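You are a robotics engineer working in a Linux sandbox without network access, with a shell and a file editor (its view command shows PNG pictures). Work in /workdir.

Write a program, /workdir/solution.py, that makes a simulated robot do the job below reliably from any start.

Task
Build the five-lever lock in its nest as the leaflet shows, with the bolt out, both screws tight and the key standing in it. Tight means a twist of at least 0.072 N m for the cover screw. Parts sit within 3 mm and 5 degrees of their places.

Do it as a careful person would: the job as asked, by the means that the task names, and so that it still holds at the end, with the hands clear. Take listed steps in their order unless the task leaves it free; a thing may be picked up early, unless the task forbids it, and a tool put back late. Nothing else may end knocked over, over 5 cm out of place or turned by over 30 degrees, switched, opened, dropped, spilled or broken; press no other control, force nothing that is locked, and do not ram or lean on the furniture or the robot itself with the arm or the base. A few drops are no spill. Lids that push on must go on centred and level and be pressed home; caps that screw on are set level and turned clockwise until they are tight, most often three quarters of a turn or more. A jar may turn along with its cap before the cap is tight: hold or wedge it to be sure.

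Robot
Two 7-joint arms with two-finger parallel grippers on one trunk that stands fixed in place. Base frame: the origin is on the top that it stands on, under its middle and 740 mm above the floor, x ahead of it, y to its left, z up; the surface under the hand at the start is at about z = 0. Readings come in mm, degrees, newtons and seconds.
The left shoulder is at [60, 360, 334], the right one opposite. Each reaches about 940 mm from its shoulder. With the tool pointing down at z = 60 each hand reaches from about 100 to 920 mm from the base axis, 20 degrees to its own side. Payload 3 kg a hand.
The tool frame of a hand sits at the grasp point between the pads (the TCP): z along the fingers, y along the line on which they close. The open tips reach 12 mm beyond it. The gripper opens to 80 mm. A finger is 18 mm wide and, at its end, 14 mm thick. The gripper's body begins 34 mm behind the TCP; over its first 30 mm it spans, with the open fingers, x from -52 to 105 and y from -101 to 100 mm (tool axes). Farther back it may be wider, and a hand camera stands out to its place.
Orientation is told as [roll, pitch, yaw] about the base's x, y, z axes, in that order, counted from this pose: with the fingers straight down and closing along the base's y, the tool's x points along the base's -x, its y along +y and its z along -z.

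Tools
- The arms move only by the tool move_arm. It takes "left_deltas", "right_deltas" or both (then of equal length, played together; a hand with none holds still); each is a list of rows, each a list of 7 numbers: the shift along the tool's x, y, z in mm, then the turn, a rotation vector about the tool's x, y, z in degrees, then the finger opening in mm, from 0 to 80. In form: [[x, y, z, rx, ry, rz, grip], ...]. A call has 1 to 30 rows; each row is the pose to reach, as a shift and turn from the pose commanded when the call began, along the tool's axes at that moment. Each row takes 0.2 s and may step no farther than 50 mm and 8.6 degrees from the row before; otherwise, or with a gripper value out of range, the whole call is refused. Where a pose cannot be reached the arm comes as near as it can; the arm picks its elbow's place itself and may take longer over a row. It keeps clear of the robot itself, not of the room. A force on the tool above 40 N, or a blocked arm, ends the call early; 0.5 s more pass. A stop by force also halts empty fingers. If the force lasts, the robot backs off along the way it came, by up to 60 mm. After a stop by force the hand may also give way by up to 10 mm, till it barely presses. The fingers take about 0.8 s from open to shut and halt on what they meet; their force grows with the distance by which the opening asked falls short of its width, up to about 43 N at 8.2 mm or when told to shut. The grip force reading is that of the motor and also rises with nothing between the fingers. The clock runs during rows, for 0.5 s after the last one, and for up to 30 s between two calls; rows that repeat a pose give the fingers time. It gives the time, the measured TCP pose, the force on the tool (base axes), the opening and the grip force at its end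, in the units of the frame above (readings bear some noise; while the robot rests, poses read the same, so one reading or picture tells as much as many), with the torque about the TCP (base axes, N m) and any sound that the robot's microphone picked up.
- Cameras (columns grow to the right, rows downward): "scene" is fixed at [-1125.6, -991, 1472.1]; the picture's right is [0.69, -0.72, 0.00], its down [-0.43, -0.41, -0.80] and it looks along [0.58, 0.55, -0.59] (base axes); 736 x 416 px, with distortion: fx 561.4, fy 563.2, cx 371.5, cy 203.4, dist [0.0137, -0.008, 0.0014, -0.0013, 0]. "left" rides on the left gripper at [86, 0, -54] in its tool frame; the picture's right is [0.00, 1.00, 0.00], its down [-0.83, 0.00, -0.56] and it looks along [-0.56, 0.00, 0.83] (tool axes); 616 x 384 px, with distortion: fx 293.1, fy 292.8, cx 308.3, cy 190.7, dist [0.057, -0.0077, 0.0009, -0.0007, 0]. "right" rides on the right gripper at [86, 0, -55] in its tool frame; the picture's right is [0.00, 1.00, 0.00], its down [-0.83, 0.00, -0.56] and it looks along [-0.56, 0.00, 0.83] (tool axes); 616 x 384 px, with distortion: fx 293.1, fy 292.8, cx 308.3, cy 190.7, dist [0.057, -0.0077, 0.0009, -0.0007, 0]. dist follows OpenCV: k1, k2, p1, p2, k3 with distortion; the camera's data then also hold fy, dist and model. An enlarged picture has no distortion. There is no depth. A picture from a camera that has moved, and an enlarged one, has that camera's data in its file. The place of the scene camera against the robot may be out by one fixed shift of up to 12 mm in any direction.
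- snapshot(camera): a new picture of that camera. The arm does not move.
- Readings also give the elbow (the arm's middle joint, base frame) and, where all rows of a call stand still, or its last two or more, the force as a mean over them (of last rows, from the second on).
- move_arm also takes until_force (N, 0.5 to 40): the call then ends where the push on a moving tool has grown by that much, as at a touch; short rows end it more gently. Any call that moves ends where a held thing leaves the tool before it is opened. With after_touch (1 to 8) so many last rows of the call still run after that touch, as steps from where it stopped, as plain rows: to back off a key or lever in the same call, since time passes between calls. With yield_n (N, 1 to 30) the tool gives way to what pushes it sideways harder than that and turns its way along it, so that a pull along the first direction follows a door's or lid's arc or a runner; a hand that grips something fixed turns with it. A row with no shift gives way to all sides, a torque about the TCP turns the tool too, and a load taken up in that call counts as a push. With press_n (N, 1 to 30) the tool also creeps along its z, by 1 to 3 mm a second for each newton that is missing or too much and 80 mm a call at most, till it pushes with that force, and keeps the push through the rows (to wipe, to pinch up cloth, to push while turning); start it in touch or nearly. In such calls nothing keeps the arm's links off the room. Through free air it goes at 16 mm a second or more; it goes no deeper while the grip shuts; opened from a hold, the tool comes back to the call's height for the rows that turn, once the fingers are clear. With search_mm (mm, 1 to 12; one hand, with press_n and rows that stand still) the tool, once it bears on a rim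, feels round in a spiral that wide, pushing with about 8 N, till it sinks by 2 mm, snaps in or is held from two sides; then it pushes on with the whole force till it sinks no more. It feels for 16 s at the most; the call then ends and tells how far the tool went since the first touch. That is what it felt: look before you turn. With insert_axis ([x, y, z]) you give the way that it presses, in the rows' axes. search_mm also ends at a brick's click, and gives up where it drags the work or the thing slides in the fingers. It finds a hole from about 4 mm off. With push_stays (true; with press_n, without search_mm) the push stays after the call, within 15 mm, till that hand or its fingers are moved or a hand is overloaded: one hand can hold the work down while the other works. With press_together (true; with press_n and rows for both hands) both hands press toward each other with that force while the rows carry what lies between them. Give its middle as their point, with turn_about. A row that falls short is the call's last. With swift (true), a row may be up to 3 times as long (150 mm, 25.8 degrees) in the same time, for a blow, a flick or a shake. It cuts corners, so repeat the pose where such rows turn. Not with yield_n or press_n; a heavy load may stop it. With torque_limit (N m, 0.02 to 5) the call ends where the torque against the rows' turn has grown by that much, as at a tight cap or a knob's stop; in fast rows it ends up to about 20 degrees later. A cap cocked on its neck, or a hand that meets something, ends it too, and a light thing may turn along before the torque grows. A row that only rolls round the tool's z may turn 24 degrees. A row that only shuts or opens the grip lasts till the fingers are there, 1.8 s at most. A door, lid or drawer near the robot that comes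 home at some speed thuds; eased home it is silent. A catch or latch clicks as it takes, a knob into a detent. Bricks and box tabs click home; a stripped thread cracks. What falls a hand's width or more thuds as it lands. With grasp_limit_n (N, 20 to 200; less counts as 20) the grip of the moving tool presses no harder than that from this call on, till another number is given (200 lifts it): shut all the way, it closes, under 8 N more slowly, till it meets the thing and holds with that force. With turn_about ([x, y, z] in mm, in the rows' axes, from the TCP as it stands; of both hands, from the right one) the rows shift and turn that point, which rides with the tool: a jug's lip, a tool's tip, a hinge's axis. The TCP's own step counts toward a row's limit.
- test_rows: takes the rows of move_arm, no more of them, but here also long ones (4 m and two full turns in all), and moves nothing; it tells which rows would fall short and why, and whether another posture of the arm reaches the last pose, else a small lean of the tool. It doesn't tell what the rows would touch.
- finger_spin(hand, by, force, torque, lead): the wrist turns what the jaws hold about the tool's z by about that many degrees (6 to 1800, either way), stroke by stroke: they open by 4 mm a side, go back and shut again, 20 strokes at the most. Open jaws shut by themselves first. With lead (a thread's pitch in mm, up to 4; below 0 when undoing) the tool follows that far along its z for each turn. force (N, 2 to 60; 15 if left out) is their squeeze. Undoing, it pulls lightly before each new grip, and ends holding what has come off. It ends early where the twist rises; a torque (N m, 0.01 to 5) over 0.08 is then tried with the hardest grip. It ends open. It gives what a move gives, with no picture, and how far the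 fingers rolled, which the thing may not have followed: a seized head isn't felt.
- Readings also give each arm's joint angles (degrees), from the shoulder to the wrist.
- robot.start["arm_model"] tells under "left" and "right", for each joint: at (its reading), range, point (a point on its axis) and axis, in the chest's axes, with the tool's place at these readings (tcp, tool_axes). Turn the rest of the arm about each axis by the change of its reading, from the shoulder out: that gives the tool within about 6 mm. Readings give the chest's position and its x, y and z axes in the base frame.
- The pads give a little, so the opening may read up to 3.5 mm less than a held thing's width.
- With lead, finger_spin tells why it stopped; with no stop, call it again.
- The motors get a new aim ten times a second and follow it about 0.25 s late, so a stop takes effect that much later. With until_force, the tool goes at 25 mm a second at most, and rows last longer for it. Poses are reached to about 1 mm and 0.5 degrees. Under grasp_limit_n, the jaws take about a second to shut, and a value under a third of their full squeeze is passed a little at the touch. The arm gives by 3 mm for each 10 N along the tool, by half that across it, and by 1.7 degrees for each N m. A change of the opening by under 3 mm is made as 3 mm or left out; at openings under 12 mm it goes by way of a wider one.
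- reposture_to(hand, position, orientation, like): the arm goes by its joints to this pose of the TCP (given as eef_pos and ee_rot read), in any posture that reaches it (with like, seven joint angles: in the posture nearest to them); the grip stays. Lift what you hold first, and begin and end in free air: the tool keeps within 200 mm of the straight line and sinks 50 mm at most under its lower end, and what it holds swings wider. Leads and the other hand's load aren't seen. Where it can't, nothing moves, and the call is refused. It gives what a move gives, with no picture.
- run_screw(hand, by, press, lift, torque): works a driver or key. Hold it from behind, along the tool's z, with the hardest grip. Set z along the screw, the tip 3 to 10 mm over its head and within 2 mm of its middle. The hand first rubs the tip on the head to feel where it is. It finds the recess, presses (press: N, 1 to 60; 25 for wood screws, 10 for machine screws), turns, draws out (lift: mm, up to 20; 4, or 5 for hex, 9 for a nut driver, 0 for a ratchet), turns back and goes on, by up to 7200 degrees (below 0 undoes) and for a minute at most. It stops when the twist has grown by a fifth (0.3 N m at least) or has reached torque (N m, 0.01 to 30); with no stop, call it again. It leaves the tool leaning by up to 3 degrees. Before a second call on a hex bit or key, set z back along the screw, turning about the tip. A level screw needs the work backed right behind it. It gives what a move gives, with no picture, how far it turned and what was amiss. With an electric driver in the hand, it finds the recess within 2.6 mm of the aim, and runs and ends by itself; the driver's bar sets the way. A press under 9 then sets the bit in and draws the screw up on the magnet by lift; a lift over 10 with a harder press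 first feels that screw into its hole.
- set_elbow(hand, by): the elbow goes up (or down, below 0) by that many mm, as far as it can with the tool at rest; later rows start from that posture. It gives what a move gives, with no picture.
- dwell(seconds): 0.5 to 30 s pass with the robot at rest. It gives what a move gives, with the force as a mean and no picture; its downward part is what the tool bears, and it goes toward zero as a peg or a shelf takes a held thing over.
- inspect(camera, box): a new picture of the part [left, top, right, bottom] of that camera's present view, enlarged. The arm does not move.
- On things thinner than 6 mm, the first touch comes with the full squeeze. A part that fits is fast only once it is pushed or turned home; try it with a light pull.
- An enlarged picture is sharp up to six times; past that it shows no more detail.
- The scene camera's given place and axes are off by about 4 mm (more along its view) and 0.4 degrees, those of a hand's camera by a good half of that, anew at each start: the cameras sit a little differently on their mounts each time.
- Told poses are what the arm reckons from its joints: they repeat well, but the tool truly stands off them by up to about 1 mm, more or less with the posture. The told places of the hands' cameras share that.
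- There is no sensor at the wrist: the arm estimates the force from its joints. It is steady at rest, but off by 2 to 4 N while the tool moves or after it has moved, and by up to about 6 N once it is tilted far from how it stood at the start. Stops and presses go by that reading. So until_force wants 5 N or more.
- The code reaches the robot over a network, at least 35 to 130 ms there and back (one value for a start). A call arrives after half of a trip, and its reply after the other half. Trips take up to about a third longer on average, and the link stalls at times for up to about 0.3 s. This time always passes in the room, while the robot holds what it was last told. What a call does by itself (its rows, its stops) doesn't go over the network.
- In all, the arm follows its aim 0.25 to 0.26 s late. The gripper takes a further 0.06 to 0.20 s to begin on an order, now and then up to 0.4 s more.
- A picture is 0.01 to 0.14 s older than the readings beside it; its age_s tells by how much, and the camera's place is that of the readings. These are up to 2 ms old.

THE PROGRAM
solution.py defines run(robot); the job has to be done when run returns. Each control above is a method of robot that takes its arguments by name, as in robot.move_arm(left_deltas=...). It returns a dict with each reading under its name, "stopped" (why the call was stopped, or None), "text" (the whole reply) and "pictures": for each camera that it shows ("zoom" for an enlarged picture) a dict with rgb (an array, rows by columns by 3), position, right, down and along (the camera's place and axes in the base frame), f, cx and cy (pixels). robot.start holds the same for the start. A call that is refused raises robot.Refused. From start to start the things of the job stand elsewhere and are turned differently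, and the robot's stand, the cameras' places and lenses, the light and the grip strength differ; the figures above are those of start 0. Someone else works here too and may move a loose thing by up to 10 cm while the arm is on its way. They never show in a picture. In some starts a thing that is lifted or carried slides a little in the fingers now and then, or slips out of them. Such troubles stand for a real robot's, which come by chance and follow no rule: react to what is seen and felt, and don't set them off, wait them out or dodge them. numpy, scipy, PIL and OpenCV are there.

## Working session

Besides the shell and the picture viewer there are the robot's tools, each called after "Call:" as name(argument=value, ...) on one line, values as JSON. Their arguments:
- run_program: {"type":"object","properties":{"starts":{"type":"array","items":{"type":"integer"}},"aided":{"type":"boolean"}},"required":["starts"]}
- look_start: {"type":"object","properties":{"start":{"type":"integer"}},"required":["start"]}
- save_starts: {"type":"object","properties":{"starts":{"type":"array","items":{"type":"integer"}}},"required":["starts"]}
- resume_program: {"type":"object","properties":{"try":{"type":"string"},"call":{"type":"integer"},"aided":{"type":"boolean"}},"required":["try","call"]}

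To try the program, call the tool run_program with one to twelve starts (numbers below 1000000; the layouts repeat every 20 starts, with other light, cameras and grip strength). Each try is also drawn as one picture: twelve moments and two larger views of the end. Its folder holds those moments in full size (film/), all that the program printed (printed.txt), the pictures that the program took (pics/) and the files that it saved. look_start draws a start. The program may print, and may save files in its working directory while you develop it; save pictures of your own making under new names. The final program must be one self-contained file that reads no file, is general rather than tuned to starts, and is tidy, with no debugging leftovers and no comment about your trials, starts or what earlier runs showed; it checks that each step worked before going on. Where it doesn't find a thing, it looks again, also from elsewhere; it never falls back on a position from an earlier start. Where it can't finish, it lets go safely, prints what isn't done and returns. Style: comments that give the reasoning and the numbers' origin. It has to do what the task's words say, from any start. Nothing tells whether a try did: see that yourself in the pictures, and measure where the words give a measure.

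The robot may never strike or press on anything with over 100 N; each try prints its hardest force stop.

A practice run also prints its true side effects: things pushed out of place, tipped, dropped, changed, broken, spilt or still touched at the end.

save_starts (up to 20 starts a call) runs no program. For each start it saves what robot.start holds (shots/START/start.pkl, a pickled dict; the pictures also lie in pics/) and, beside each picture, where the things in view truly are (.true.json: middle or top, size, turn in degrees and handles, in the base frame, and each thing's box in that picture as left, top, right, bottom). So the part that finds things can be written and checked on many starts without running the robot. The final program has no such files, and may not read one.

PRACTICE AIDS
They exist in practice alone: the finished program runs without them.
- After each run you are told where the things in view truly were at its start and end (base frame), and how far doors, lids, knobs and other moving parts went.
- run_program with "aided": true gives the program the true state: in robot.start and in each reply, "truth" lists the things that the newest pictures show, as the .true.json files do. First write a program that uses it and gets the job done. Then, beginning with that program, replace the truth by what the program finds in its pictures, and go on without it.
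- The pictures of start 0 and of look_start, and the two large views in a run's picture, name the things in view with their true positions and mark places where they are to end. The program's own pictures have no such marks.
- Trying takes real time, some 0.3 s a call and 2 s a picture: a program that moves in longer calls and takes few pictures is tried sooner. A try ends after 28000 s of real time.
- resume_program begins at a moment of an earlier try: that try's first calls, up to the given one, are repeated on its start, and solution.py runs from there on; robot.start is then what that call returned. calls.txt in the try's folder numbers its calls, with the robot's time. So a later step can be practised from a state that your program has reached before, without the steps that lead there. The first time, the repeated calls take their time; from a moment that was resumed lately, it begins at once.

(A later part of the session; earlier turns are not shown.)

Call:
run_program(starts=[3,4])

```text
start 3: the program ran to its end; ended at 228 s after 193 calls; force stops 0; side effects: none; picture: runs/039_start3/film.png
truly, at the start (base frame, mm): deadbolt middle [382.0, -194.0, 9.0], turned -128.0 degrees; red-dot lever middle [310.0, 298.0, 13.0], turned 2.0 degrees; green-dot lever middle [310.0, 468.0, 13.0], turned -3.0 degrees; white-dot lever middle [310.0, 241.0, 13.0], turned 1.0 degrees; blue-dot lever middle [310.0, 413.0, 13.0], turned -1.0 degrees; black-dot lever middle [310.0, 354.0, 13.0], turned 3.0 degrees; keyhole curtain middle [323.0, -31.0, 9.0], turned -118.0 degrees; lock cover middle [172.0, -69.0, 7.0], turned -131.0 degrees; lever key middle [266.0, -273.0, 41.0], turned -90.0 degrees; cover screw middle [205.0, 99.0,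 4.0], turned -148.0 degrees; cover screw middle [292.0, -64.0, 4.0], turned 162.0 degrees; leaflet middle [536.0, 337.0, 133.0], turned -87.0 degrees; yellow screwdriver middle [577.0, -5.0, 15.0], turned -90.0 degrees; stock carton middle [650.0, -340.0, 45.0], turned -95.0 degrees; lock case middle [303.0, 98.0, 20.0], turned -90.0 degrees
truly, at the end (base frame, mm): deadbolt middle [316.0, 113.0, 20.0], turned -90.0 degrees; green-dot lever middle [319.0, 87.0, 17.0], turned -89.0 degrees; white-dot lever middle [320.0, 87.0, 20.0], turned -87.0 degrees; blue-dot lever middle [271.0, 425.0, 5.0], turned 48.0 degrees; black-dot lever middle [310.0, 354.0, 13.0], turned 3.0 degrees; keyhole curtain middle [323.0, -31.0, 9.0], turned -118.0 degrees; lock cover middle [172.0, -69.0, 7.0], turned -131.0 degrees; lever key middle [266.0, -273.0, 41.0], turned -90.0 degrees; cover screw middle [205.0, 99.0, 4.0], turned -148.0 degrees; cover screw middle [292.0, -64.0, 4.0], turned 162.0 degrees; brass padlock middle [303.0, -618.0, 9.0], turned -82.0 degrees; leaflet middle [536.0, 337.0, 133.0], turned -87.0 degrees; key packet middle [413.0, -625.0, 9.0], turned -96.0 degrees; white box inner wall middle [353.0, -766.0, 2.0], turned to -0.0 degrees (shut 90.0, open 0.0); white box wall top middle [353.0, -795.0, 2.0], turned to -0.0 degrees (shut 90.0, open 0.0)
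truly, parts that move: white box inner wall turns from 90 (shut) to 0 (open) degrees: -0 at the start, -0 to -0 on the way, -0 at the end; white box wall top turns from 90 (shut) to 0 (open) degrees: -0 at the start, -0 to -0 on the way, -0 at the end
the green lever slipped out of the fingers
the blue lever slipped out of the fingers
the fingers did not shut on the blue lever
no hand can grasp the blue lever
no hand can grasp the blue lever
no hand can grasp the blue lever
no hand can grasp the blue lever
no hand can grasp the blue lever
no hand can grasp the blue lever
the blue lever could not be put in
not done: blue lever, black lever, curtain, cover, screw 1, screw 2, key

start 4: the program ran to its end; ended at 1046 s after 713 calls; force stops 1, the hardest at 40 N; side effects: none; picture: runs/039_start4/film.png
truly, at the start (base frame, mm): deadbolt middle [143.0, -145.0, 9.0], turned 130.0 degrees; red-dot lever middle [310.0, 248.0, 13.0], turned 2.0 degrees; green-dot lever middle [310.0, 417.0, 13.0], turned -3.0 degrees; white-dot lever middle [307.0, 188.0, 13.0], turned -8.0 degrees; blue-dot lever middle [310.0, 363.0, 13.0], turned -1.0 degrees; black-dot lever middle [310.0, 304.0, 13.0], turned 3.0 degrees; keyhole curtain middle [242.0, -149.0, 9.0], turned 49.0 degrees; lock cover middle [415.0, -338.0, 7.0], turned 59.0 degrees; lever key middle [266.0, -323.0, 41.0], turned -90.0 degrees; leaflet middle [607.0, 198.0, 133.0], turned -85.0 degrees; yellow screwdriver middle [448.0, -125.0, 15.0], turned -89.0 degrees; stock carton middle [650.0, -390.0, 45.0], turned -95.0 degrees; lock case middle [303.0, 48.0, 20.0], turned -90.0 degrees
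truly, at the end (base frame, mm): deadbolt middle [315.0, 63.0, 20.0], turned -90.0 degrees; lock cover middle [303.0, 48.0, 37.0], turned -91.0 degrees; lever key middle [230.0, 0.0, 8.0], turned -47.0 degrees; brass padlock middle [303.0, -668.0, 9.0], turned -82.0 degrees; key packet middle [413.0, -675.0, 9.0], turned -96.0 degrees
the left arm was stopped on its way
the left arm was stopped on its way
the left arm was stopped on its way
the left arm was stopped on its way
the fingers met something above the screw 2
the screw 2 is not where it was
the screw 2 is not where it was
the key does not look seated
the key is not where it was
no hand can grasp the key
no hand can grasp the key
no hand can grasp the key
no hand can grasp the key
no hand can grasp the key
no hand can grasp the key
the key could not be put in
not done: key
```

```bash
cd /workdir; sed -n '24,$p' runs/039_start3/log.txt | cut -c1-250
```

```text
  10.6 ===== bolt t 10.6
  10.6 cpu 19
  10.6   plan bolt right hold (-39.35, 0, 12) pitch 20 yaw -39 -> 0 cost 0.4 room 5.9 8.0
  35.3    008_bolt q 0.89 [ 380.71 -195.32   -1.3     0.07    0.16 -128.55] score 0.65
  36.5    009_bolt_stereo q 0.93 [ 381.06 -194.83   -0.04    0.11    0.01 -128.55] flat
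  44.9   grip short -0.2 off [-0.49 -0.12  0.27] right [ 406.9 -165.3   19. ] miss [ 0.24 -0.39  0.03] F [-2.2, -0.5, 1.8] gap 35.8 28.9 q [ 22  22   5 146  38  26  28] []
  50.9    010_bolt_held q 0.90 [312.71 113.6   38.33   0.22   0.06 -90.25] change [-0.54  0.34  0.02  0.19 -0.26  0.07] slid q 0.91 [-0.69  0.08  0.97  0.46  1.41  0.06]
  50.9    011_case q 0.93 [302.53  97.77   0.39  -0.2   -0.03 -90.19] change [ 1.4   1.52 -0.6  -0.08 -0.22 -0.19]
  58.6   seat lowered off [0.04 0.01 0.18] None
  61.3    012_case q 0.87 [302.5   97.83   0.41  -0.09  -0.13 -90.2 ] change [-0.06 -0.03  0.02  0.14  0.   -0.02]
  61.3    013_bolt_placed q 0.92 [314.61 112.89  11.06   0.12  -0.04 -90.19] off [-0.18  0.06 -0.32  0.07  0.19  0.02]
  61.3 >> the bolt is in
  61.3 ===== red lever t 61.3
  61.3 cpu 21
  61.3   plan red lever right hold (-47, 0, 1) pitch 20 yaw -178 -> 91 cost 2.6 room 4.9 0.9
  61.3    test right right hand would fall short: row 9, 10, 11, 12, 13, 14 (row 9: joint 7 at its end (1 is at the shoulder); short by 2.0 mm and 77.0 degrees; another posture of the arm reaches the last pose)
  61.3   plan red lever right hold (-47, 0, 1) pitch 10 yaw -178 -> 91 cost 2.9 room 4.8 1.0
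  61.3    test right right hand would fall short: row 9, 10, 11, 12, 13, 14 (row 9: the arm would meet the other arm; short by 4.0 mm and 98.0 degrees; another posture of the arm reaches the last pose)
  61.3   plan red lever right hold (-47, 0, 1) pitch 0 yaw -178 -> 91 cost 3.5 room 3.8 1.0
  61.3    test right right hand would fall short: row 9, 10, 11, 12, 13, 14 (row 9: the arm would meet the other arm; short by 4.0 mm and 100.0 degrees; another posture of the arm reaches the last pose)
  61.3   plan red lever right hold (-47, 0, 1) pitch -10 yaw -178 -> 91 cost 4.1 room 4.0 1.0
  61.3    test right right hand would fall short: row 9, 10, 11, 12, 13, 14, 15 (row 9: the arm would meet the other arm; short by 6.0 mm and 100.0 degrees; another posture of the arm reaches the last pose)
  61.3   plan red lever left hold (-47, 0, 1) pitch 20 yaw 2 -> -89 cost 4.6 room 5.7 1.0
  79.2    014_red_lever q 0.96 [331.53 293.33  12.97   0.22   0.44   2.08] score 0.72
  80.3    015_red_lever_stereo q 0.97 [331.6  293.29  12.84   0.19   0.13   2.06] flat
  85.0   grip short 0.1 off [0.29 0.21 0.03] left [283.  291.7  25.7] miss [-0.3   0.19  0.07] F [-0.5, 0.6, -0.4] gap 22.9 29.4 q [ 11   9   6 170  15  21   4] []
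  92.0    016_red_lever_held q 0.98 [314.88  63.64  38.72   0.4   -0.55 -89.11] change [-0.    0.02  0.01 -0.23  0.17  0.65] slid q 0.98 [-0.01  0.02 -0.02 -0.24  0.19  0.66]
  92.0    017_case q 0.85 [302.62  99.41   0.63  -0.12   0.04 -90.07] change [-1.58  0.12  0.23 -0.13  0.09  0.13]
  96.1   seat lowered off [-0.09  0.21 -0.45] None
  98.4    018_case q 0.88 [303.15  99.32   0.38  -0.06   0.15 -90.03] change [ 0.09  0.53 -0.26 -0.03  0.11  0.04]
  98.4    019_red_lever_placed q 0.89 [315.46  65.67  15.01   0.69   0.02 -88.89] off [-0.36  0.31  0.7   0.56  0.39 -0.36]
  98.4 >> the red lever is in
  98.4 ===== green lever t 98.4
  98.4 cpu 27
  98.4   plan green lever left hold (-47, 0, 1) pitch 20 yaw -3 -> -89 cost 3.6 room 5.6 1.0
 103.5    020_green_lever q 0.96 [331.34 461.79  12.78   0.27   0.44  -2.95] score 0.73
 104.6    021_green_lever_stereo q 0.96 [331.22 461.98  13.34   0.22   0.43  -2.91] flat
 113.2   grip short 0.2 off [-1.23 -0.17  0.7 ] left [283.4 464.2  25. ] miss [ 0.87 -0.59 -0.44] F [0.5, 0.1, -0.7] gap 22.9 29.2 q [ -9  10 -14 168 -18  21  -8] []
 115.5    ! left [299.7 445.8  67.9] miss [-14.27 332.56   0.84] F [-0.7, 0.4, 0.2] gap 0.0 22.9 q [ -7  -1 -11 169 -18  31 -10] ['stopped in row 4 (left hand): the held thing left the tool; the commanded pose is now the measured one']
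 115.5 >> the green lever slipped out of the fingers
 120.9    023_green_lever q 1.00 [327.23 470.94  13.47   1.25  -0.11  19.34] score 0.81
 123.0    024_green_lever_stereo q 0.83 [327.11 470.98  12.7    0.13  -0.08  19.34] flat
 123.0   plan green lever left hold (-47, 0, 1) pitch 20 yaw 19 -> -89 cost 5.7 room 1.5 1.0
 125.9    025_green_lever q 0.93 [327.61 470.61  12.63   0.18   0.5   19.38] score 0.73
 127.1    026_green_lever_stereo q 0.92 [327.74 470.42  12.68   0.03   0.15  19.32] flat
 130.6    ! left [282.5 454.6  26.5] miss [0.37 0.18 0.71] F [-1.0, 1.5, -0.5] gap 37.6 0.1 q [ -9  10 -12 168   4  22  -5] ["stopped in row 2 (left hand): the force on the tool changed by as much as was asked; the commanded pose now lies on the row'
 132.9   grip short 1.0 off [-0.03  0.05 -1.11] left [282.5 454.6  26.5] miss [ 0.   0.  -0.5] F [-1.0, 1.7, -0.7] gap 22.9 28.6 q [ -9  10 -12 168   4  22  -5] []
 140.4    027_green_lever_held q 0.98 [315.05  65.14  39.38  -0.29   0.23 -88.29] change [-0.01 -0.07  0.   -0.11  0.2  -0.27] slid q 0.98 [-0.01 -0.11 -0.39 -0.15  0.47 -0.32]
 140.4    028_case q 0.81 [303.13  99.33   0.52  -0.08   0.15 -90.06] change [-0.02 -0.02  0.14 -0.01 -0.01 -0.03]
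 148.1   seat lowered off [-0.12  0.   -0.5 ] None
 150.6    029_case q 0.87 [303.44  99.23   0.52  -0.06   0.15 -90.01] change [ 0.1   0.31 -0.    0.01  0.01  0.05]
 150.6    030_green_lever_placed q 0.91 [315.17  65.82  17.5    1.18   0.46 -88.95] off [-0.61 -0.29  0.74  0.61  0.98 -0.44]
 150.6 >> the green lever is in
 150.6 ===== white lever t 150.6
 150.6 cpu 32
 150.6   plan white lever left hold (-47, 0, 1) pitch 30 yaw 1 -> -89 cost 3.1 room 7.5 1.0
 155.3    031_white_lever q 0.96 [331.68 236.22  13.11   0.34   0.22   1.09] score 0.71
 156.4    032_white_lever_stereo q 0.97 [331.73 236.13  12.7   -0.04  -0.13   1.1 ] flat
 162.3   grip short -0.7 off [-0.17 -0.42  0.69] left [283.8 234.8  24.9] miss [-0.25 -0.25  0.11] F [-0.7, -0.2, -0.7] gap 23.0 29.1 q [ 13  14  11 161  17  34   8] []
 168.9    033_white_lever_held q 0.96 [316.21  65.11  36.03   3.2    2.76 -88.16] change [-0.31 -0.01  0.   -0.23  3.86 -0.18] slid q 0.97 [-0.31 -0.01 -0.32 -0.18  4.14 -0.19]
 168.9    034_case q 0.82 [303.44  99.34   0.64  -0.06   0.13 -90.01] change [-0.11  0.    0.12  0.01 -0.01  0.  ]
 176.6   seat lowered off [-0.18  0.36  0.19] None
 179.1    035_case q 0.87 [303.39  99.48   0.36  -0.03   0.18 -90.03] change [-0.14 -0.05 -0.28 -0.01  0.06 -0.02]
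 179.1    036_white_lever_placed q 0.81 [315.37  65.59  19.44   0.55   0.85 -87.62] off [-0.15 -0.05  0.56 -0.05  0.79  0.91]
 179.1 >> the white lever is in
 179.1 ===== blue lever t 179.1
 179.1 cpu 34
 179.1   plan blue lever left hold (-47, 0, 1) pitch 30 yaw -1 -> -89 cost 3.0 room 6.6 1.1
 183.6    037_blue_lever q 0.97 [331.5  406.09  13.02   0.44  -0.04  -0.96] score 0.76
 184.7    038_blue_lever_stereo q 0.97 [331.51 406.11  12.94   0.17   0.    -0.97] flat
 189.3   grip short 0.2 off [0.61 0.11 0.07] left [283.2 407.   26.2] miss [-0.57  0.12  0.05] F [-0.2, -0.3, -0.6] gap 22.9 29.2 q [ -2  12  -6 164  -7  34  -3] []
 191.7    ! left [302.1 382.   67. ] miss [-12.11 268.29  -0.3 ] F [-0.2, -0.4, 0.1] gap 0.0 22.4 q [  1   3  -3 164 -10  43  -4] ['stopped in row 5 (left hand): the held thing left the tool; the commanded pose is now the measured one']
 191.7 >> the blue lever slipped out of the fingers
 196.9    040_blue_lever q 0.97 [308.14 410.67  18.58  -2.05 -17.43  14.91] score 0.77
 198.8    041_blue_lever_stereo q 0.97 [307.99 410.83  17.35  -1.83 -16.96  15.07] TILTED (flat 0.34)
 198.8   plan blue lever left hold (-21, 0, 1) pitch 20 yaw 13 -> -89 cost 7.9 room 1.3 0.3
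 201.8    042_blue_lever q 0.97 [308.17 410.41  17.84  -1.65 -17.95  15.09] score 0.79
 202.9    043_blue_lever_stereo q 0.98 [308.47 410.28  17.43  -2.92 -17.19  14.8 ] TILTED (flat 0.49)
 207.2    ! left [287.8 405.9  24.8] miss [0.23 0.34 1.4 ] F [-0.4, 0.4, -0.8] gap 38.3 0.1 q [ -4  10  -6 169  20  22 -16] ["stopped in row 5 (left hand): the force on the tool changed by as much as was asked; the commanded pose now lies on the row'
 209.5   grip short 1.2 off [ 0.27 -0.15 -2.08] left [288.  405.7  25.7] miss [ 0.2 -0.2  0.4] F [-0.7, 0.9, 4.2] gap 2.0 29.0 q [ -4   9  -6 169  19  22 -16] []
 209.5 >> the fingers did not shut on the blue lever
 215.1    045_blue_lever q 0.99 [278.84 447.28   8.96 161.58  72.31   6.09] score 0.78
 217.2    046_blue_lever_stereo q 0.93 [278.93 447.05  12.23 160.93  71.48  10.74] TILTED (flat 0.85)
 217.2 >> no hand can grasp the blue lever
 217.2 >> no hand can grasp the blue lever
 217.2 >> no hand can grasp the blue lever
 217.2 >> no hand can grasp the blue lever
 217.2 >> no hand can grasp the blue lever
 217.2 >> no hand can grasp the blue lever
 217.2 >> the blue lever could not be put in
 217.2 >> not done: blue lever, black lever, curtain, cover, screw 1, screw 2, key
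```

```bash
cd /workdir && grep -v -E "stroke|_case " runs/039_start4/log.txt | sed -n '22,$p' | cut -c1-210 | head -150
```

```text
  10.9    005_screw_2 q 0.54 [ 245.75  -83.93    4.47  110.82    2.45 -139.29] score 0.33
  10.9 ===== bolt t 10.9
  10.9 cpu 17
  10.9   plan bolt left hold (-39.35, 0, 12) pitch 10 yaw -140 -> 0 cost 1.4 room 3.6 8.0
  33.9    test left left hand would fall short: row 7, 8, 9, 10, 11, 12, 13 (row 7: the arm would meet the other arm; short by 23.0 mm and 7.0 degrees; another posture of the arm reaches the last pose)
  33.9   plan bolt right hold (-39.35, 0, 12) pitch 30 yaw 40 -> -180 cost 2.0 room 3.6 8.0
  38.4    test right right hand would fall short: row 19, 20, 21, 22, 23 (row 19: joint 7 at its end (1 is at the shoulder); short by 11.0 mm and 113.0 degrees; another posture of the arm reaches the last pose)
  38.4   plan bolt left hold (-39.35, 0, 12) pitch 0 yaw -140 -> 0 cost 2.0 room 3.6 8.0
  38.4    test left left hand would fall short: row 10, 11 (row 10: the arm would meet the other arm; short by 26.0 mm and 4.0 degrees; another posture of the arm reaches the last pose)
  38.4   plan bolt left hold (-39.35, 0, 12) pitch -10 yaw -140 -> 0 cost 2.6 room 3.6 8.0
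  46.7    008_bolt q 0.79 [ 141.76 -143.87   -1.22   -1.01    0.67  130.27] score 0.48
  48.1    009_bolt_stereo q 0.80 [ 142.86 -143.8     0.59   -0.72   -0.8   130.04] flat
  55.5   grip short -0.3 off [0.25 0.09 0.23] left [ 168.7 -173.5   19.3] miss [0.03 0.51 0.28] F [0.4, 1.1, 1.7] gap 35.8 44.5 q [ 57  34  18 129  -5  14 -64] []
  64.8    010_bolt_held q 0.86 [314.25  63.89  38.89   0.38  -0.63 -89.76] change [ 0.15  0.24  0.03 -0.46 -0.4  -0.19] slid q 0.43 [ 2.99 -0.09  1.57 -1.23 21.52 -0.6 ]
  71.8    ! left [313.8 101.9  30.4] miss [-0.34  0.83  1.61] F [0.8, -0.2, 0.5] gap 35.8 44.8 q [ 74  20 -15 162  31  -7  28] ["stopped in row 13 (left hand): the force on the tool changed by as much as was as
  71.8   seat lowered off [-0.28  0.2   0.41] stopped in row 13 (left hand): the force on the tool changed by as muc
  74.7    013_bolt_placed q 0.87 [315.06  62.73  11.17   0.29  -0.01 -90.2 ] off [-0.28  0.07 -0.04  0.31  0.21 -0.04]
  74.7 >> the bolt is in
  74.7 ===== red lever t 74.7
  74.7 cpu 22
  74.7   plan red lever left hold (-47, 0, 1) pitch 20 yaw 2 -> -89 cost 3.3 room 5.3 1.0
  78.3    014_red_lever q 0.96 [332.71 242.34  13.     0.42   0.2    2.13] score 0.73
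  79.7    015_red_lever_stereo q 0.85 [332.88 242.68  12.34   0.09  -0.27   2.17] flat
  85.6   grip short 0.2 off [ 0.08  0.07 -0.31] left [284.6 240.9  25.2] miss [ 0.54 -0.37  0.01] F [1.7, 0.4, 2.6] gap 22.7 45.2 q [ 74  16 -39 164  48  29 -11] []
  92.8    016_red_lever_held q 0.97 [314.85  14.21  38.3   -0.39  -0.52 -88.7 ] change [-0.21  0.04 -0.02 -0.35 -0.43  0.14] slid q 0.98 [-0.2   0.05 -0.57 -0.29 -0.04  0.12]
 100.4   seat lowered off [-0.17 -0.39  0.29] None
 103.2    019_red_lever_placed q 0.89 [314.42  15.25  14.47   1.08  -0.06 -88.42] off [-0.3  -0.05  0.25  0.84  0.52  0.36]
 103.2 >> the red lever is in
 103.2 ===== green lever t 103.2
 103.2 cpu 25
 103.2   plan green lever left hold (-47, 0, 1) pitch 20 yaw -3 -> -89 cost 4.4 room 5.8 1.0
 108.2    020_green_lever q 0.97 [332.33 411.57  12.92   0.36   0.33  -2.86] score 0.71
 109.4    021_green_lever_stereo q 0.84 [332.47 411.7   12.57  -0.07  -0.06  -3.09] flat
 115.2   grip short 0.4 off [-0.17 -0.4  -0.47] left [284.5 413.9  25.7] miss [ 1.07  0.05 -0.55] F [1.9, 0.2, 0.7] gap 22.7 45.0 q [ 47  16 -46 169  28  22 -31] []
 122.6    022_green_lever_held q 0.98 [314.61  15.97  38.65   0.12   0.61 -88.  ] change [-0.68 -0.07 -0.77 -0.34  0.5  -0.84] slid q 0.98 [-0.68 -0.07 -0.77 -0.34  0.5  -0.84]
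 130.2   seat lowered off [ 0.15 -0.01 -0.37] None
 133.0    025_green_lever_placed q 0.94 [315.33  15.38  17.03   0.9   -0.06 -88.18] off [-0.43  0.26  0.41  0.7   0.43  0.3 ]
 133.0 >> the green lever is in
 133.0 ===== white lever t 133.0
 133.0 cpu 28
 133.0   plan white lever left hold (-47, 0, 1) pitch 20 yaw -8 -> -89 cost 2.4 room 6.1 1.1
 138.2    026_white_lever q 0.89 [327.98 179.46  12.86   0.38   0.26  -7.58] score 0.69
 139.3    027_white_lever_stereo q 0.94 [328.03 179.38  12.72   0.18  -0.05  -7.62] flat
 148.2   grip short 0.0 off [-0.44  0.11 -0.18] left [280.6 185.8  25.5] miss [ 1.13  0.56 -0.13] F [-0.2, 0.1, 1.5] gap 22.7 44.6 q [ 81  17 -37 160  45  31  -8] []
 154.9    028_white_lever_held q 0.98 [316.03  15.5   38.28   0.24  -0.2  -87.47] change [-0.56  0.01  0.   -0.71  0.04 -0.49] slid q 0.97 [-0.57  0.07  0.75 -0.6  -0.5  -0.41]
 163.0   seat lowered off [-0.13 -0.11  0.17] None
 165.8    031_white_lever_placed q 0.92 [315.07  15.42  18.93   0.85  -0.12 -87.82] off [-0.53  0.03  0.24  0.69  0.33  0.64]
 165.8 >> the white lever is in
 165.8 ===== blue lever t 165.8
 165.8 cpu 30
 165.8   plan blue lever left hold (-47, 0, 1) pitch 30 yaw -1 -> -88 cost 3.0 room 6.5 1.1
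 170.9    032_blue_lever q 0.97 [332.35 355.25  12.72   0.53  -0.16  -0.93] score 0.73
 172.2    033_blue_lever_stereo q 0.97 [332.29 355.35  13.2    0.16   0.24  -0.94] flat
 178.5   grip short -0.4 off [-0.62  0.22  0.08] left [285.3 356.3  25.8] miss [ 0.93  0.57 -0.57] F [0.4, 1.3, 1.1] gap 22.7 45.0 q [ 61  21 -49 163  32  39 -23] []
 185.2    034_blue_lever_held q 0.95 [315.23  15.73  37.78   0.27   0.68 -88.  ] change [-0.37  0.07  0.02 -0.03  0.62 -0.37] slid q 0.95 [-0.38  0.05  1.13 -0.35 -0.3  -0.26]
 189.1   seat lowered off [ 0.18 -0.49 -0.49] None
 191.7    037_blue_lever_placed q 0.94 [315.2   15.5   21.54   1.25  -0.13 -88.03] off [-0.72  0.12  0.26  0.96  0.62  0.43]
 191.7 >> the blue lever is in
 191.7 ===== black lever t 191.7
 191.7 cpu 32
 191.7   plan black lever left hold (-47, 0, 1) pitch 30 yaw 3 -> -89 cost 3.0 room 5.1 1.1
 196.8    038_black_lever q 0.97 [332.57 300.16  13.04   0.47   0.06   3.12] score 0.74
 198.7    039_black_lever_stereo q 0.97 [332.61 300.13  12.67   0.07  -0.3    3.11] flat
 207.6   grip short -0.3 off [ 0.06 -0.12  0.37] left [284.7 297.4  25.1] miss [ 0.77 -0.65 -0.65] F [1.3, 0.7, 0.6] gap 22.7 44.6 q [ 69  20 -47 161  41  42 -17] []
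 214.7    040_black_lever_held q 0.97 [316.41  15.41  38.29  -0.08   0.34 -87.96] change [-0.42  0.   -0.01 -0.19  0.17 -0.41] slid q 0.98 [-0.42 -0.   -0.7  -0.1   0.79 -0.43]
 222.4   seat lowered off [ 0.4  -0.42 -0.  ] None
 225.2    043_black_lever_placed q 0.95 [315.5   15.59  23.55   1.11   0.06 -87.14] off [-0.66  0.34 -0.31  0.74  0.77  1.34]
 225.2 >> the black lever is in
 225.2 ===== curtain t 225.2
 225.2 cpu 34
 225.2   plan curtain left hold (0, 0, 12.5) pitch 20 yaw -40 -> -180 cost 1.0 room 7.8 5.1
 228.8    044_curtain q 1.00 [ 240.13 -147.47   -0.49    0.49   -0.     48.71] score 0.73
 230.1    045_curtain_stereo q 0.95 [ 240.26 -147.4     0.33    0.04   -0.09   48.87] flat
 235.6   grip short 0.2 off [ 0.18  0.27 -0.  ] left [ 241.2 -147.9   19.8] miss [0.05 0.32 0.53] F [1.3, -0.3, 0.6] gap 13.6 45.0 q [ 95  42 -27 111  34  55   3] []
 244.7    046_curtain_held q 0.97 [284.71  47.9   38.32  -0.46   0.2  -89.53] change [-0.52  0.08  0.01 -0.25 -0.31 -0.34] slid q 0.98 [-0.53  0.07  0.32 -0.29 -0.16 -0.36]
 248.6    ! left [285.4  46.9  33.8] miss [ 0.68 -0.73  3.85] F [1.0, 0.2, 1.1] gap 13.6 45.3 q [110  31 -56 155 -57  -9 -62] ["stopped in row 3 (left hand): the force on the tool changed by as much as was aske
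 248.6   seat lowered off [ 0.68 -0.73  3.08] stopped in row 3 (left hand): the force on the tool changed by as much
 249.8    ! left [285.4  47.1  33.8] miss [0.   0.2  4.08] F [0.4, 0.6, 0.7] gap 13.6 45.2 q [110  31 -56 155 -57  -9 -62] ["stopped in row 3 (left hand): the force on the tool changed by as much as was asked; 
 249.8   seat lowered off [ 0.68 -0.53  3.08] stopped in row 3 (left hand): the force on the tool changed by as much
 257.4    ! left [283.1  46.3  30.5] miss [-2.3 -0.8 -3.3] F [1.4, 0.8, 0.8] gap 13.6 45.2 q [110  32 -55 155 -57  -9 -61] ['the left tool went since the first touch: [-2.4, -0.6, -2.9]', 'stopped in row 3 (lef
 257.4    felt left [283.1  46.3  30.5] miss [0. 0. 0.] F [1.4, 0.8, 0.8] gap 13.6 45.2 q [110  32 -55 155 -57  -9 -61] ['the left tool went since the first touch: [-2.4, -0.6, -2.9]', 'stopped in row 3 (left h
 257.4   seat felt off [-1.62 -1.33 -0.22] stopped in row 3 (left hand): it sank and bears again, or is held from
 261.4    049_curtain_placed q 0.97 [285.04  47.64  11.14   0.06   0.16 -89.43] off [ 0.08 -0.19 -0.23 -0.23  0.03  0.56]
 261.4 >> the curtain is in
 261.4 ===== cover t 261.4
 261.4 cpu 37
 261.4   plan cover right hold (1, -23, 9) pitch 20 yaw -31 -> 180 cost 1.3 room 6.9 7.4
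 266.2    ! left [381.2 232.5 293.7] miss [ -5.23 -92.92 -99.78] F [0.7, -0.7, 1.0] gap 80.0 0.1 q [ 76 -45 -47 152 -39  75 -29] ['the left forearm leant on something, up to 41 N', 'hardest press of base, trunk
 266.2 >> the left arm was stopped on its way
 266.2   plan cover right hold (1, -23, 9) pitch 20 yaw -31 -> 180 cost 1.3 room 6.9 7.4
 268.4    ! left [380.9 236.4 300.1] miss [  10.9 -163.6 -179.9] F [0.4, -1.2, -0.2] gap 80.0 0.1 q [ 73 -44 -44 151 -36  75 -28] ['the left forearm leant on something, up to 56 N', 'hardest press of base, trun
 268.4 >> the left arm was stopped on its way
 268.4   plan cover right hold (1, -23, 9) pitch 20 yaw -31 -> 180 cost 1.3 room 6.9 7.4
 271.0    ! left [383.9 253.1 319.2] miss [  13.9 -146.9 -160.8] F [-0.2, -0.8, -0.3] gap 80.0 0.0 q [ 66 -43 -39 150 -32  76 -26] ['the left forearm leant on something, up to 60 N', 'hardest press of base, tru
 271.0 >> the left arm was stopped on its way
 271.0   plan cover right hold (1, -23, 9) pitch 20 yaw -31 -> 180 cost 1.3 room 6.9 7.4
 273.8    ! left [386.6 294.9 363.4] miss [  16.6 -105.1 -116.6] F [0.2, 0.3, -0.7] gap 80.0 0.1 q [ 54 -45 -33 147 -26  81 -17] ['the left forearm leant on something, up to 51 N', 'hardest press of base, trunk
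 273.8 >> the left arm was stopped on its way
 273.8   plan cover right hold (1, -23, 9) pitch 20 yaw -31 -> 180 cost 1.3 room 6.9 7.4
 278.2    test right right hand would fall short: row 21, 22, 23, 24, 25 (row 21: joint 7 at its end (1 is at the shoulder); short by 10.0 mm and 100.0 degrees; another posture of the arm reaches the last pose)
 278.2   plan cover right hold (1, -23, 9) pitch 20 yaw 149 -> 0 cost 1.6 room 6.9 6.5
 278.2    test right right hand would fall short: row 9, 10 (row 9: joint 7 at its end (1 is at the shoulder); short by 9.0 mm and 48.0 degrees; another posture of the arm reaches the last pose)
 278.2   plan cover right hold (1, -23, 9) pitch 10 yaw -31 -> 180 cost 1.6 room 6.9 7.0
 278.2    test right right hand would fall short: row 21, 22, 23, 24, 25 (row 21: joint 7 at its end (1 is at the shoulder); short by 10.0 mm and 102.0 degrees; another posture of the arm reaches the last pose)
 278.2   plan cover right hold (1, -23, 9) pitch 10 yaw 149 -> 0 cost 1.9 room 6.9 6.5
 278.2    test right right hand would fall short: row 9, 10, 11, 12, 13, 14, 15, 16 (row 9: joint 7 at its end (1 is at the shoulder); short by 9.0 mm and 48.0 degrees; another posture of the arm reaches the la
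 278.2   plan cover right hold (1, -23, 9) pitch 30 yaw -30 -> 180 cost 1.9 room 6.9 7.1
 278.2    test right right hand would fall short: row 21, 22 (row 21: joint 7 at its end (1 is at the shoulder); short by 9.0 mm and 96.0 degrees; another posture of the arm reaches the last pose)
 278.2   plan cover right hold (1, -23, 9) pitch 30 yaw 149 -> 0 cost 2.2 room 6.9 6.5
 287.2    050_cover q 0.85 [ 414.19 -337.12   -0.28   -0.1    -0.06   59.32] score 0.59
 288.5    051_cover_stereo q 0.80 [ 414.02 -337.18   -0.31   -0.13   -0.29   59.14] flat
 294.2   grip short 1.0 off [ 0.32  0.37 -1.42] right [ 431.9 -347.2   17.9] miss [-0.56 -0.1   1.38] F [0.2, -0.8, 6.3] gap 16.7 44.7 q [  -2   20    3  150 -134   23  -16] ['hardest press of base, trunk or ar
 303.7    052_cover_held q 0.89 [302.42  48.99  39.05   0.98  -0.57 -90.05] change [ 0.81 -0.03 -0.35  0.04 -0.72  0.03] slid q 0.89 [ 0.74 -0.05 -0.67  0.03 -0.07  0.  ]
 311.3    ! right [283.7  47.8  49.1] miss [-1.29  0.29  2.06] F [-1.0, -0.1, -0.2] gap 16.7 45.3 q [ 26  29  28 130  16  43  39] ['hardest press of base, trunk or arm so far: 58 N', 'stops so far: 4', "stopped
 311.3   seat lowered off [-0.47  0.11  1.03] stopped in row 4 (right hand): the force on the tool changed by as muc
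 314.1    055_cover_placed q 0.95 [303.19  48.48  29.98  -0.2    0.16 -90.04] off [-0.45  0.26 -0.05 -0.31 -0.17 -0.05]
 314.1 >> the cover is in
 314.1 ===== screw 1 t 314.1
 314.1 cpu 41
 314.1   plan screw 1 right hold (0, 0, 1.5) pitch 45 yaw 74 -> 90 cost 2.3 room 2.7 1.5
 319.8    056_screw_1 q 0.73 [ 386.71 -186.88    4.34  -49.88   65.43   62.28] score 0.35
 321.4    057_screw_1_stereo q 0.71 [ 386.72 -186.93    4.08  -49.73   65.21   62.44] flat
 329.4    ! right [ 388.  -184.8   15.1] miss [1.54 0.04 1.91] F [-0.4, -0.6, 3.9] gap 22.7 0.1 q [ 21  32  16 131 -38  64  -6] ['hardest press of base, trunk or arm so far: 58 N', 'stops so far: 4', "stopped i
 332.2   grip short 1.6 off [ 1.73 -0.49 -1.24] right [ 387.9 -184.5   15.6] miss [-0.1  0.3  0. ] F [0.5, -0.2, 2.8] gap 7.9 32.8 q [ 21  32  17 131 -38  64  -6] ['hardest press of base, trunk or arm so far: 5
 338.3    058_screw_1_held q 0.73 [332.71   1.7   49.74  -1.44   0.04  90.06] change [ 0.77 -0.07  0.27  0.    1.1  -0.84] slid q 0.73 [ 0.77 -0.07  0.27  0.    1.1  -0.84]
 346.3    ! right [333.9  -6.4  49.8] miss [-1.41  0.36  3.83] F [-0.5, 0.8, 0.3] gap 7.9 32.6 q [ -2  36  35 154 -30 -21 -35] ['hardest press of base, trunk or arm so far: 58 N', 'stops so far: 4', "stopped in
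 346.3   seat lowered off [-0.14  0.44  3.81] stopped in row 4 (right hand): the force on the tool changed by as muc
 347.4    ! right [333.9  -6.4  49.8] miss [ 0.   -0.    3.81] F [-0.2, 0.7, 0.9] gap 7.9 32.9 q [ -2  36  35 154 -30 -21 -35] ['hardest press of base, trunk or arm so far: 58 N', 'stops so far: 4', "stopped in
 347.4   seat lowered off [-0.14  0.44  3.81] stopped in row 2 (right hand): the force on the tool changed by as muc
 357.2    ! right [333.3 -14.9  43.9] miss [-0.6 -8.5 -5.9] F [-0.5, 0.2, 2.0] gap 7.8 32.7 q [  0  36  32 155 -29 -24 -36] ['the right tool went since the first touch: [-0.7, -8.3, -5.9]', 'hardest press of ba
 357.2    felt right [333.3 -14.9  43.9] miss [0. 0. 0.] F [-0.5, 0.2, 2.0] gap 7.8 32.7 q [  0  36  32 155 -29 -24 -36] ['the right tool went since the first touch: [-0.7, -8.3, -5.9]', 'hardest press of base,
 357.2   seat felt off [-0.74 -8.06 -2.09] stopped in row 3 (right hand): it sank and bears again, or is held fro
 358.6    ! right [333.5 -13.8  44.1] miss [-0.54 -6.96 -0.3 ] F [-1.0, -0.6, 1.0] gap 7.8 32.8 q [  0  36  32 155 -29 -24 -36] ['hardest press of base, trunk or arm so far: 58 N', 'stops so far: 4', "stopped i
 361.4    061_screw_1_placed q 0.83 [333.35   1.42  37.56  -0.16  -0.46 -90.02] off [-0.09 -0.07 -0.08  0.12 -0.47  0.04]
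 361.4   tighten right yaw 165.0 swing 120 cost 0.11222524165380174
 367.0    063_head q 0.98 [332.85   1.81  37.25   0.04   0.31 -90.03] off [ 0.03  0.    4.93 -0.26  0.1  -0.  ]
 419.0    064_head q 0.69 [332.79   1.64  35.36   0.27   0.12 -90.03] off [ 0.2  -0.06  3.03  0.01  0.13 -0.  ]
 464.7    065_head q 0.93 [332.81   1.72  33.57   0.4   -0.43 -90.03] off [ 0.13 -0.05  1.25  0.44 -0.13  0.  ]
 513.3    066_head q 0.75 [332.77   1.69  32.42   0.16   0.1  -90.03] off [ 0.16 -0.09  0.1  -0.05  0.05 -0.  ]
 526.3    067_head q 0.83 [332.78   1.67  32.46   0.11   0.25 -90.03] off [ 0.18 -0.08  0.13 -0.18  0.11 -0.  ]
 526.3   likeness 0.99
 526.3 >> the screw 1 is in
 526.3 ===== screw 2 t 526.3
 526.3 cpu 48
 526.3   plan screw 2 right hold (0, 0, 1.5) pitch 45 yaw -177 -> -180 cost 2.3 room 2.7 1.5
 530.6    069_screw_2 q 0.72 [ 245.24  -83.99    3.66  111.95    0.95 -140.06] score 0.43
 531.8    070_screw_2_stereo q 0.69 [ 245.22  -84.12    3.56  111.32    1.58 -139.82] flat
 535.5    ! right [240.8 -83.8  15.4] miss [-1.42  0.4   2.88] F [-0.9, -0.3, 0.9] gap 23.2 0.0 q [  11   33   52  160 -116   68  -13] ['hardest press of base, trunk or arm so far: 58 N', 'stops so far: 5, the 
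 535.5 >> the fingers met something above the screw 2
 538.5    test right right hand would fall short: row 9, 10, 11 (row 9: joint 5, 6 at its end (1 is at the shoulder); short by 2.0 mm and 57.0 degrees; another posture of the arm reaches the last pose)
```

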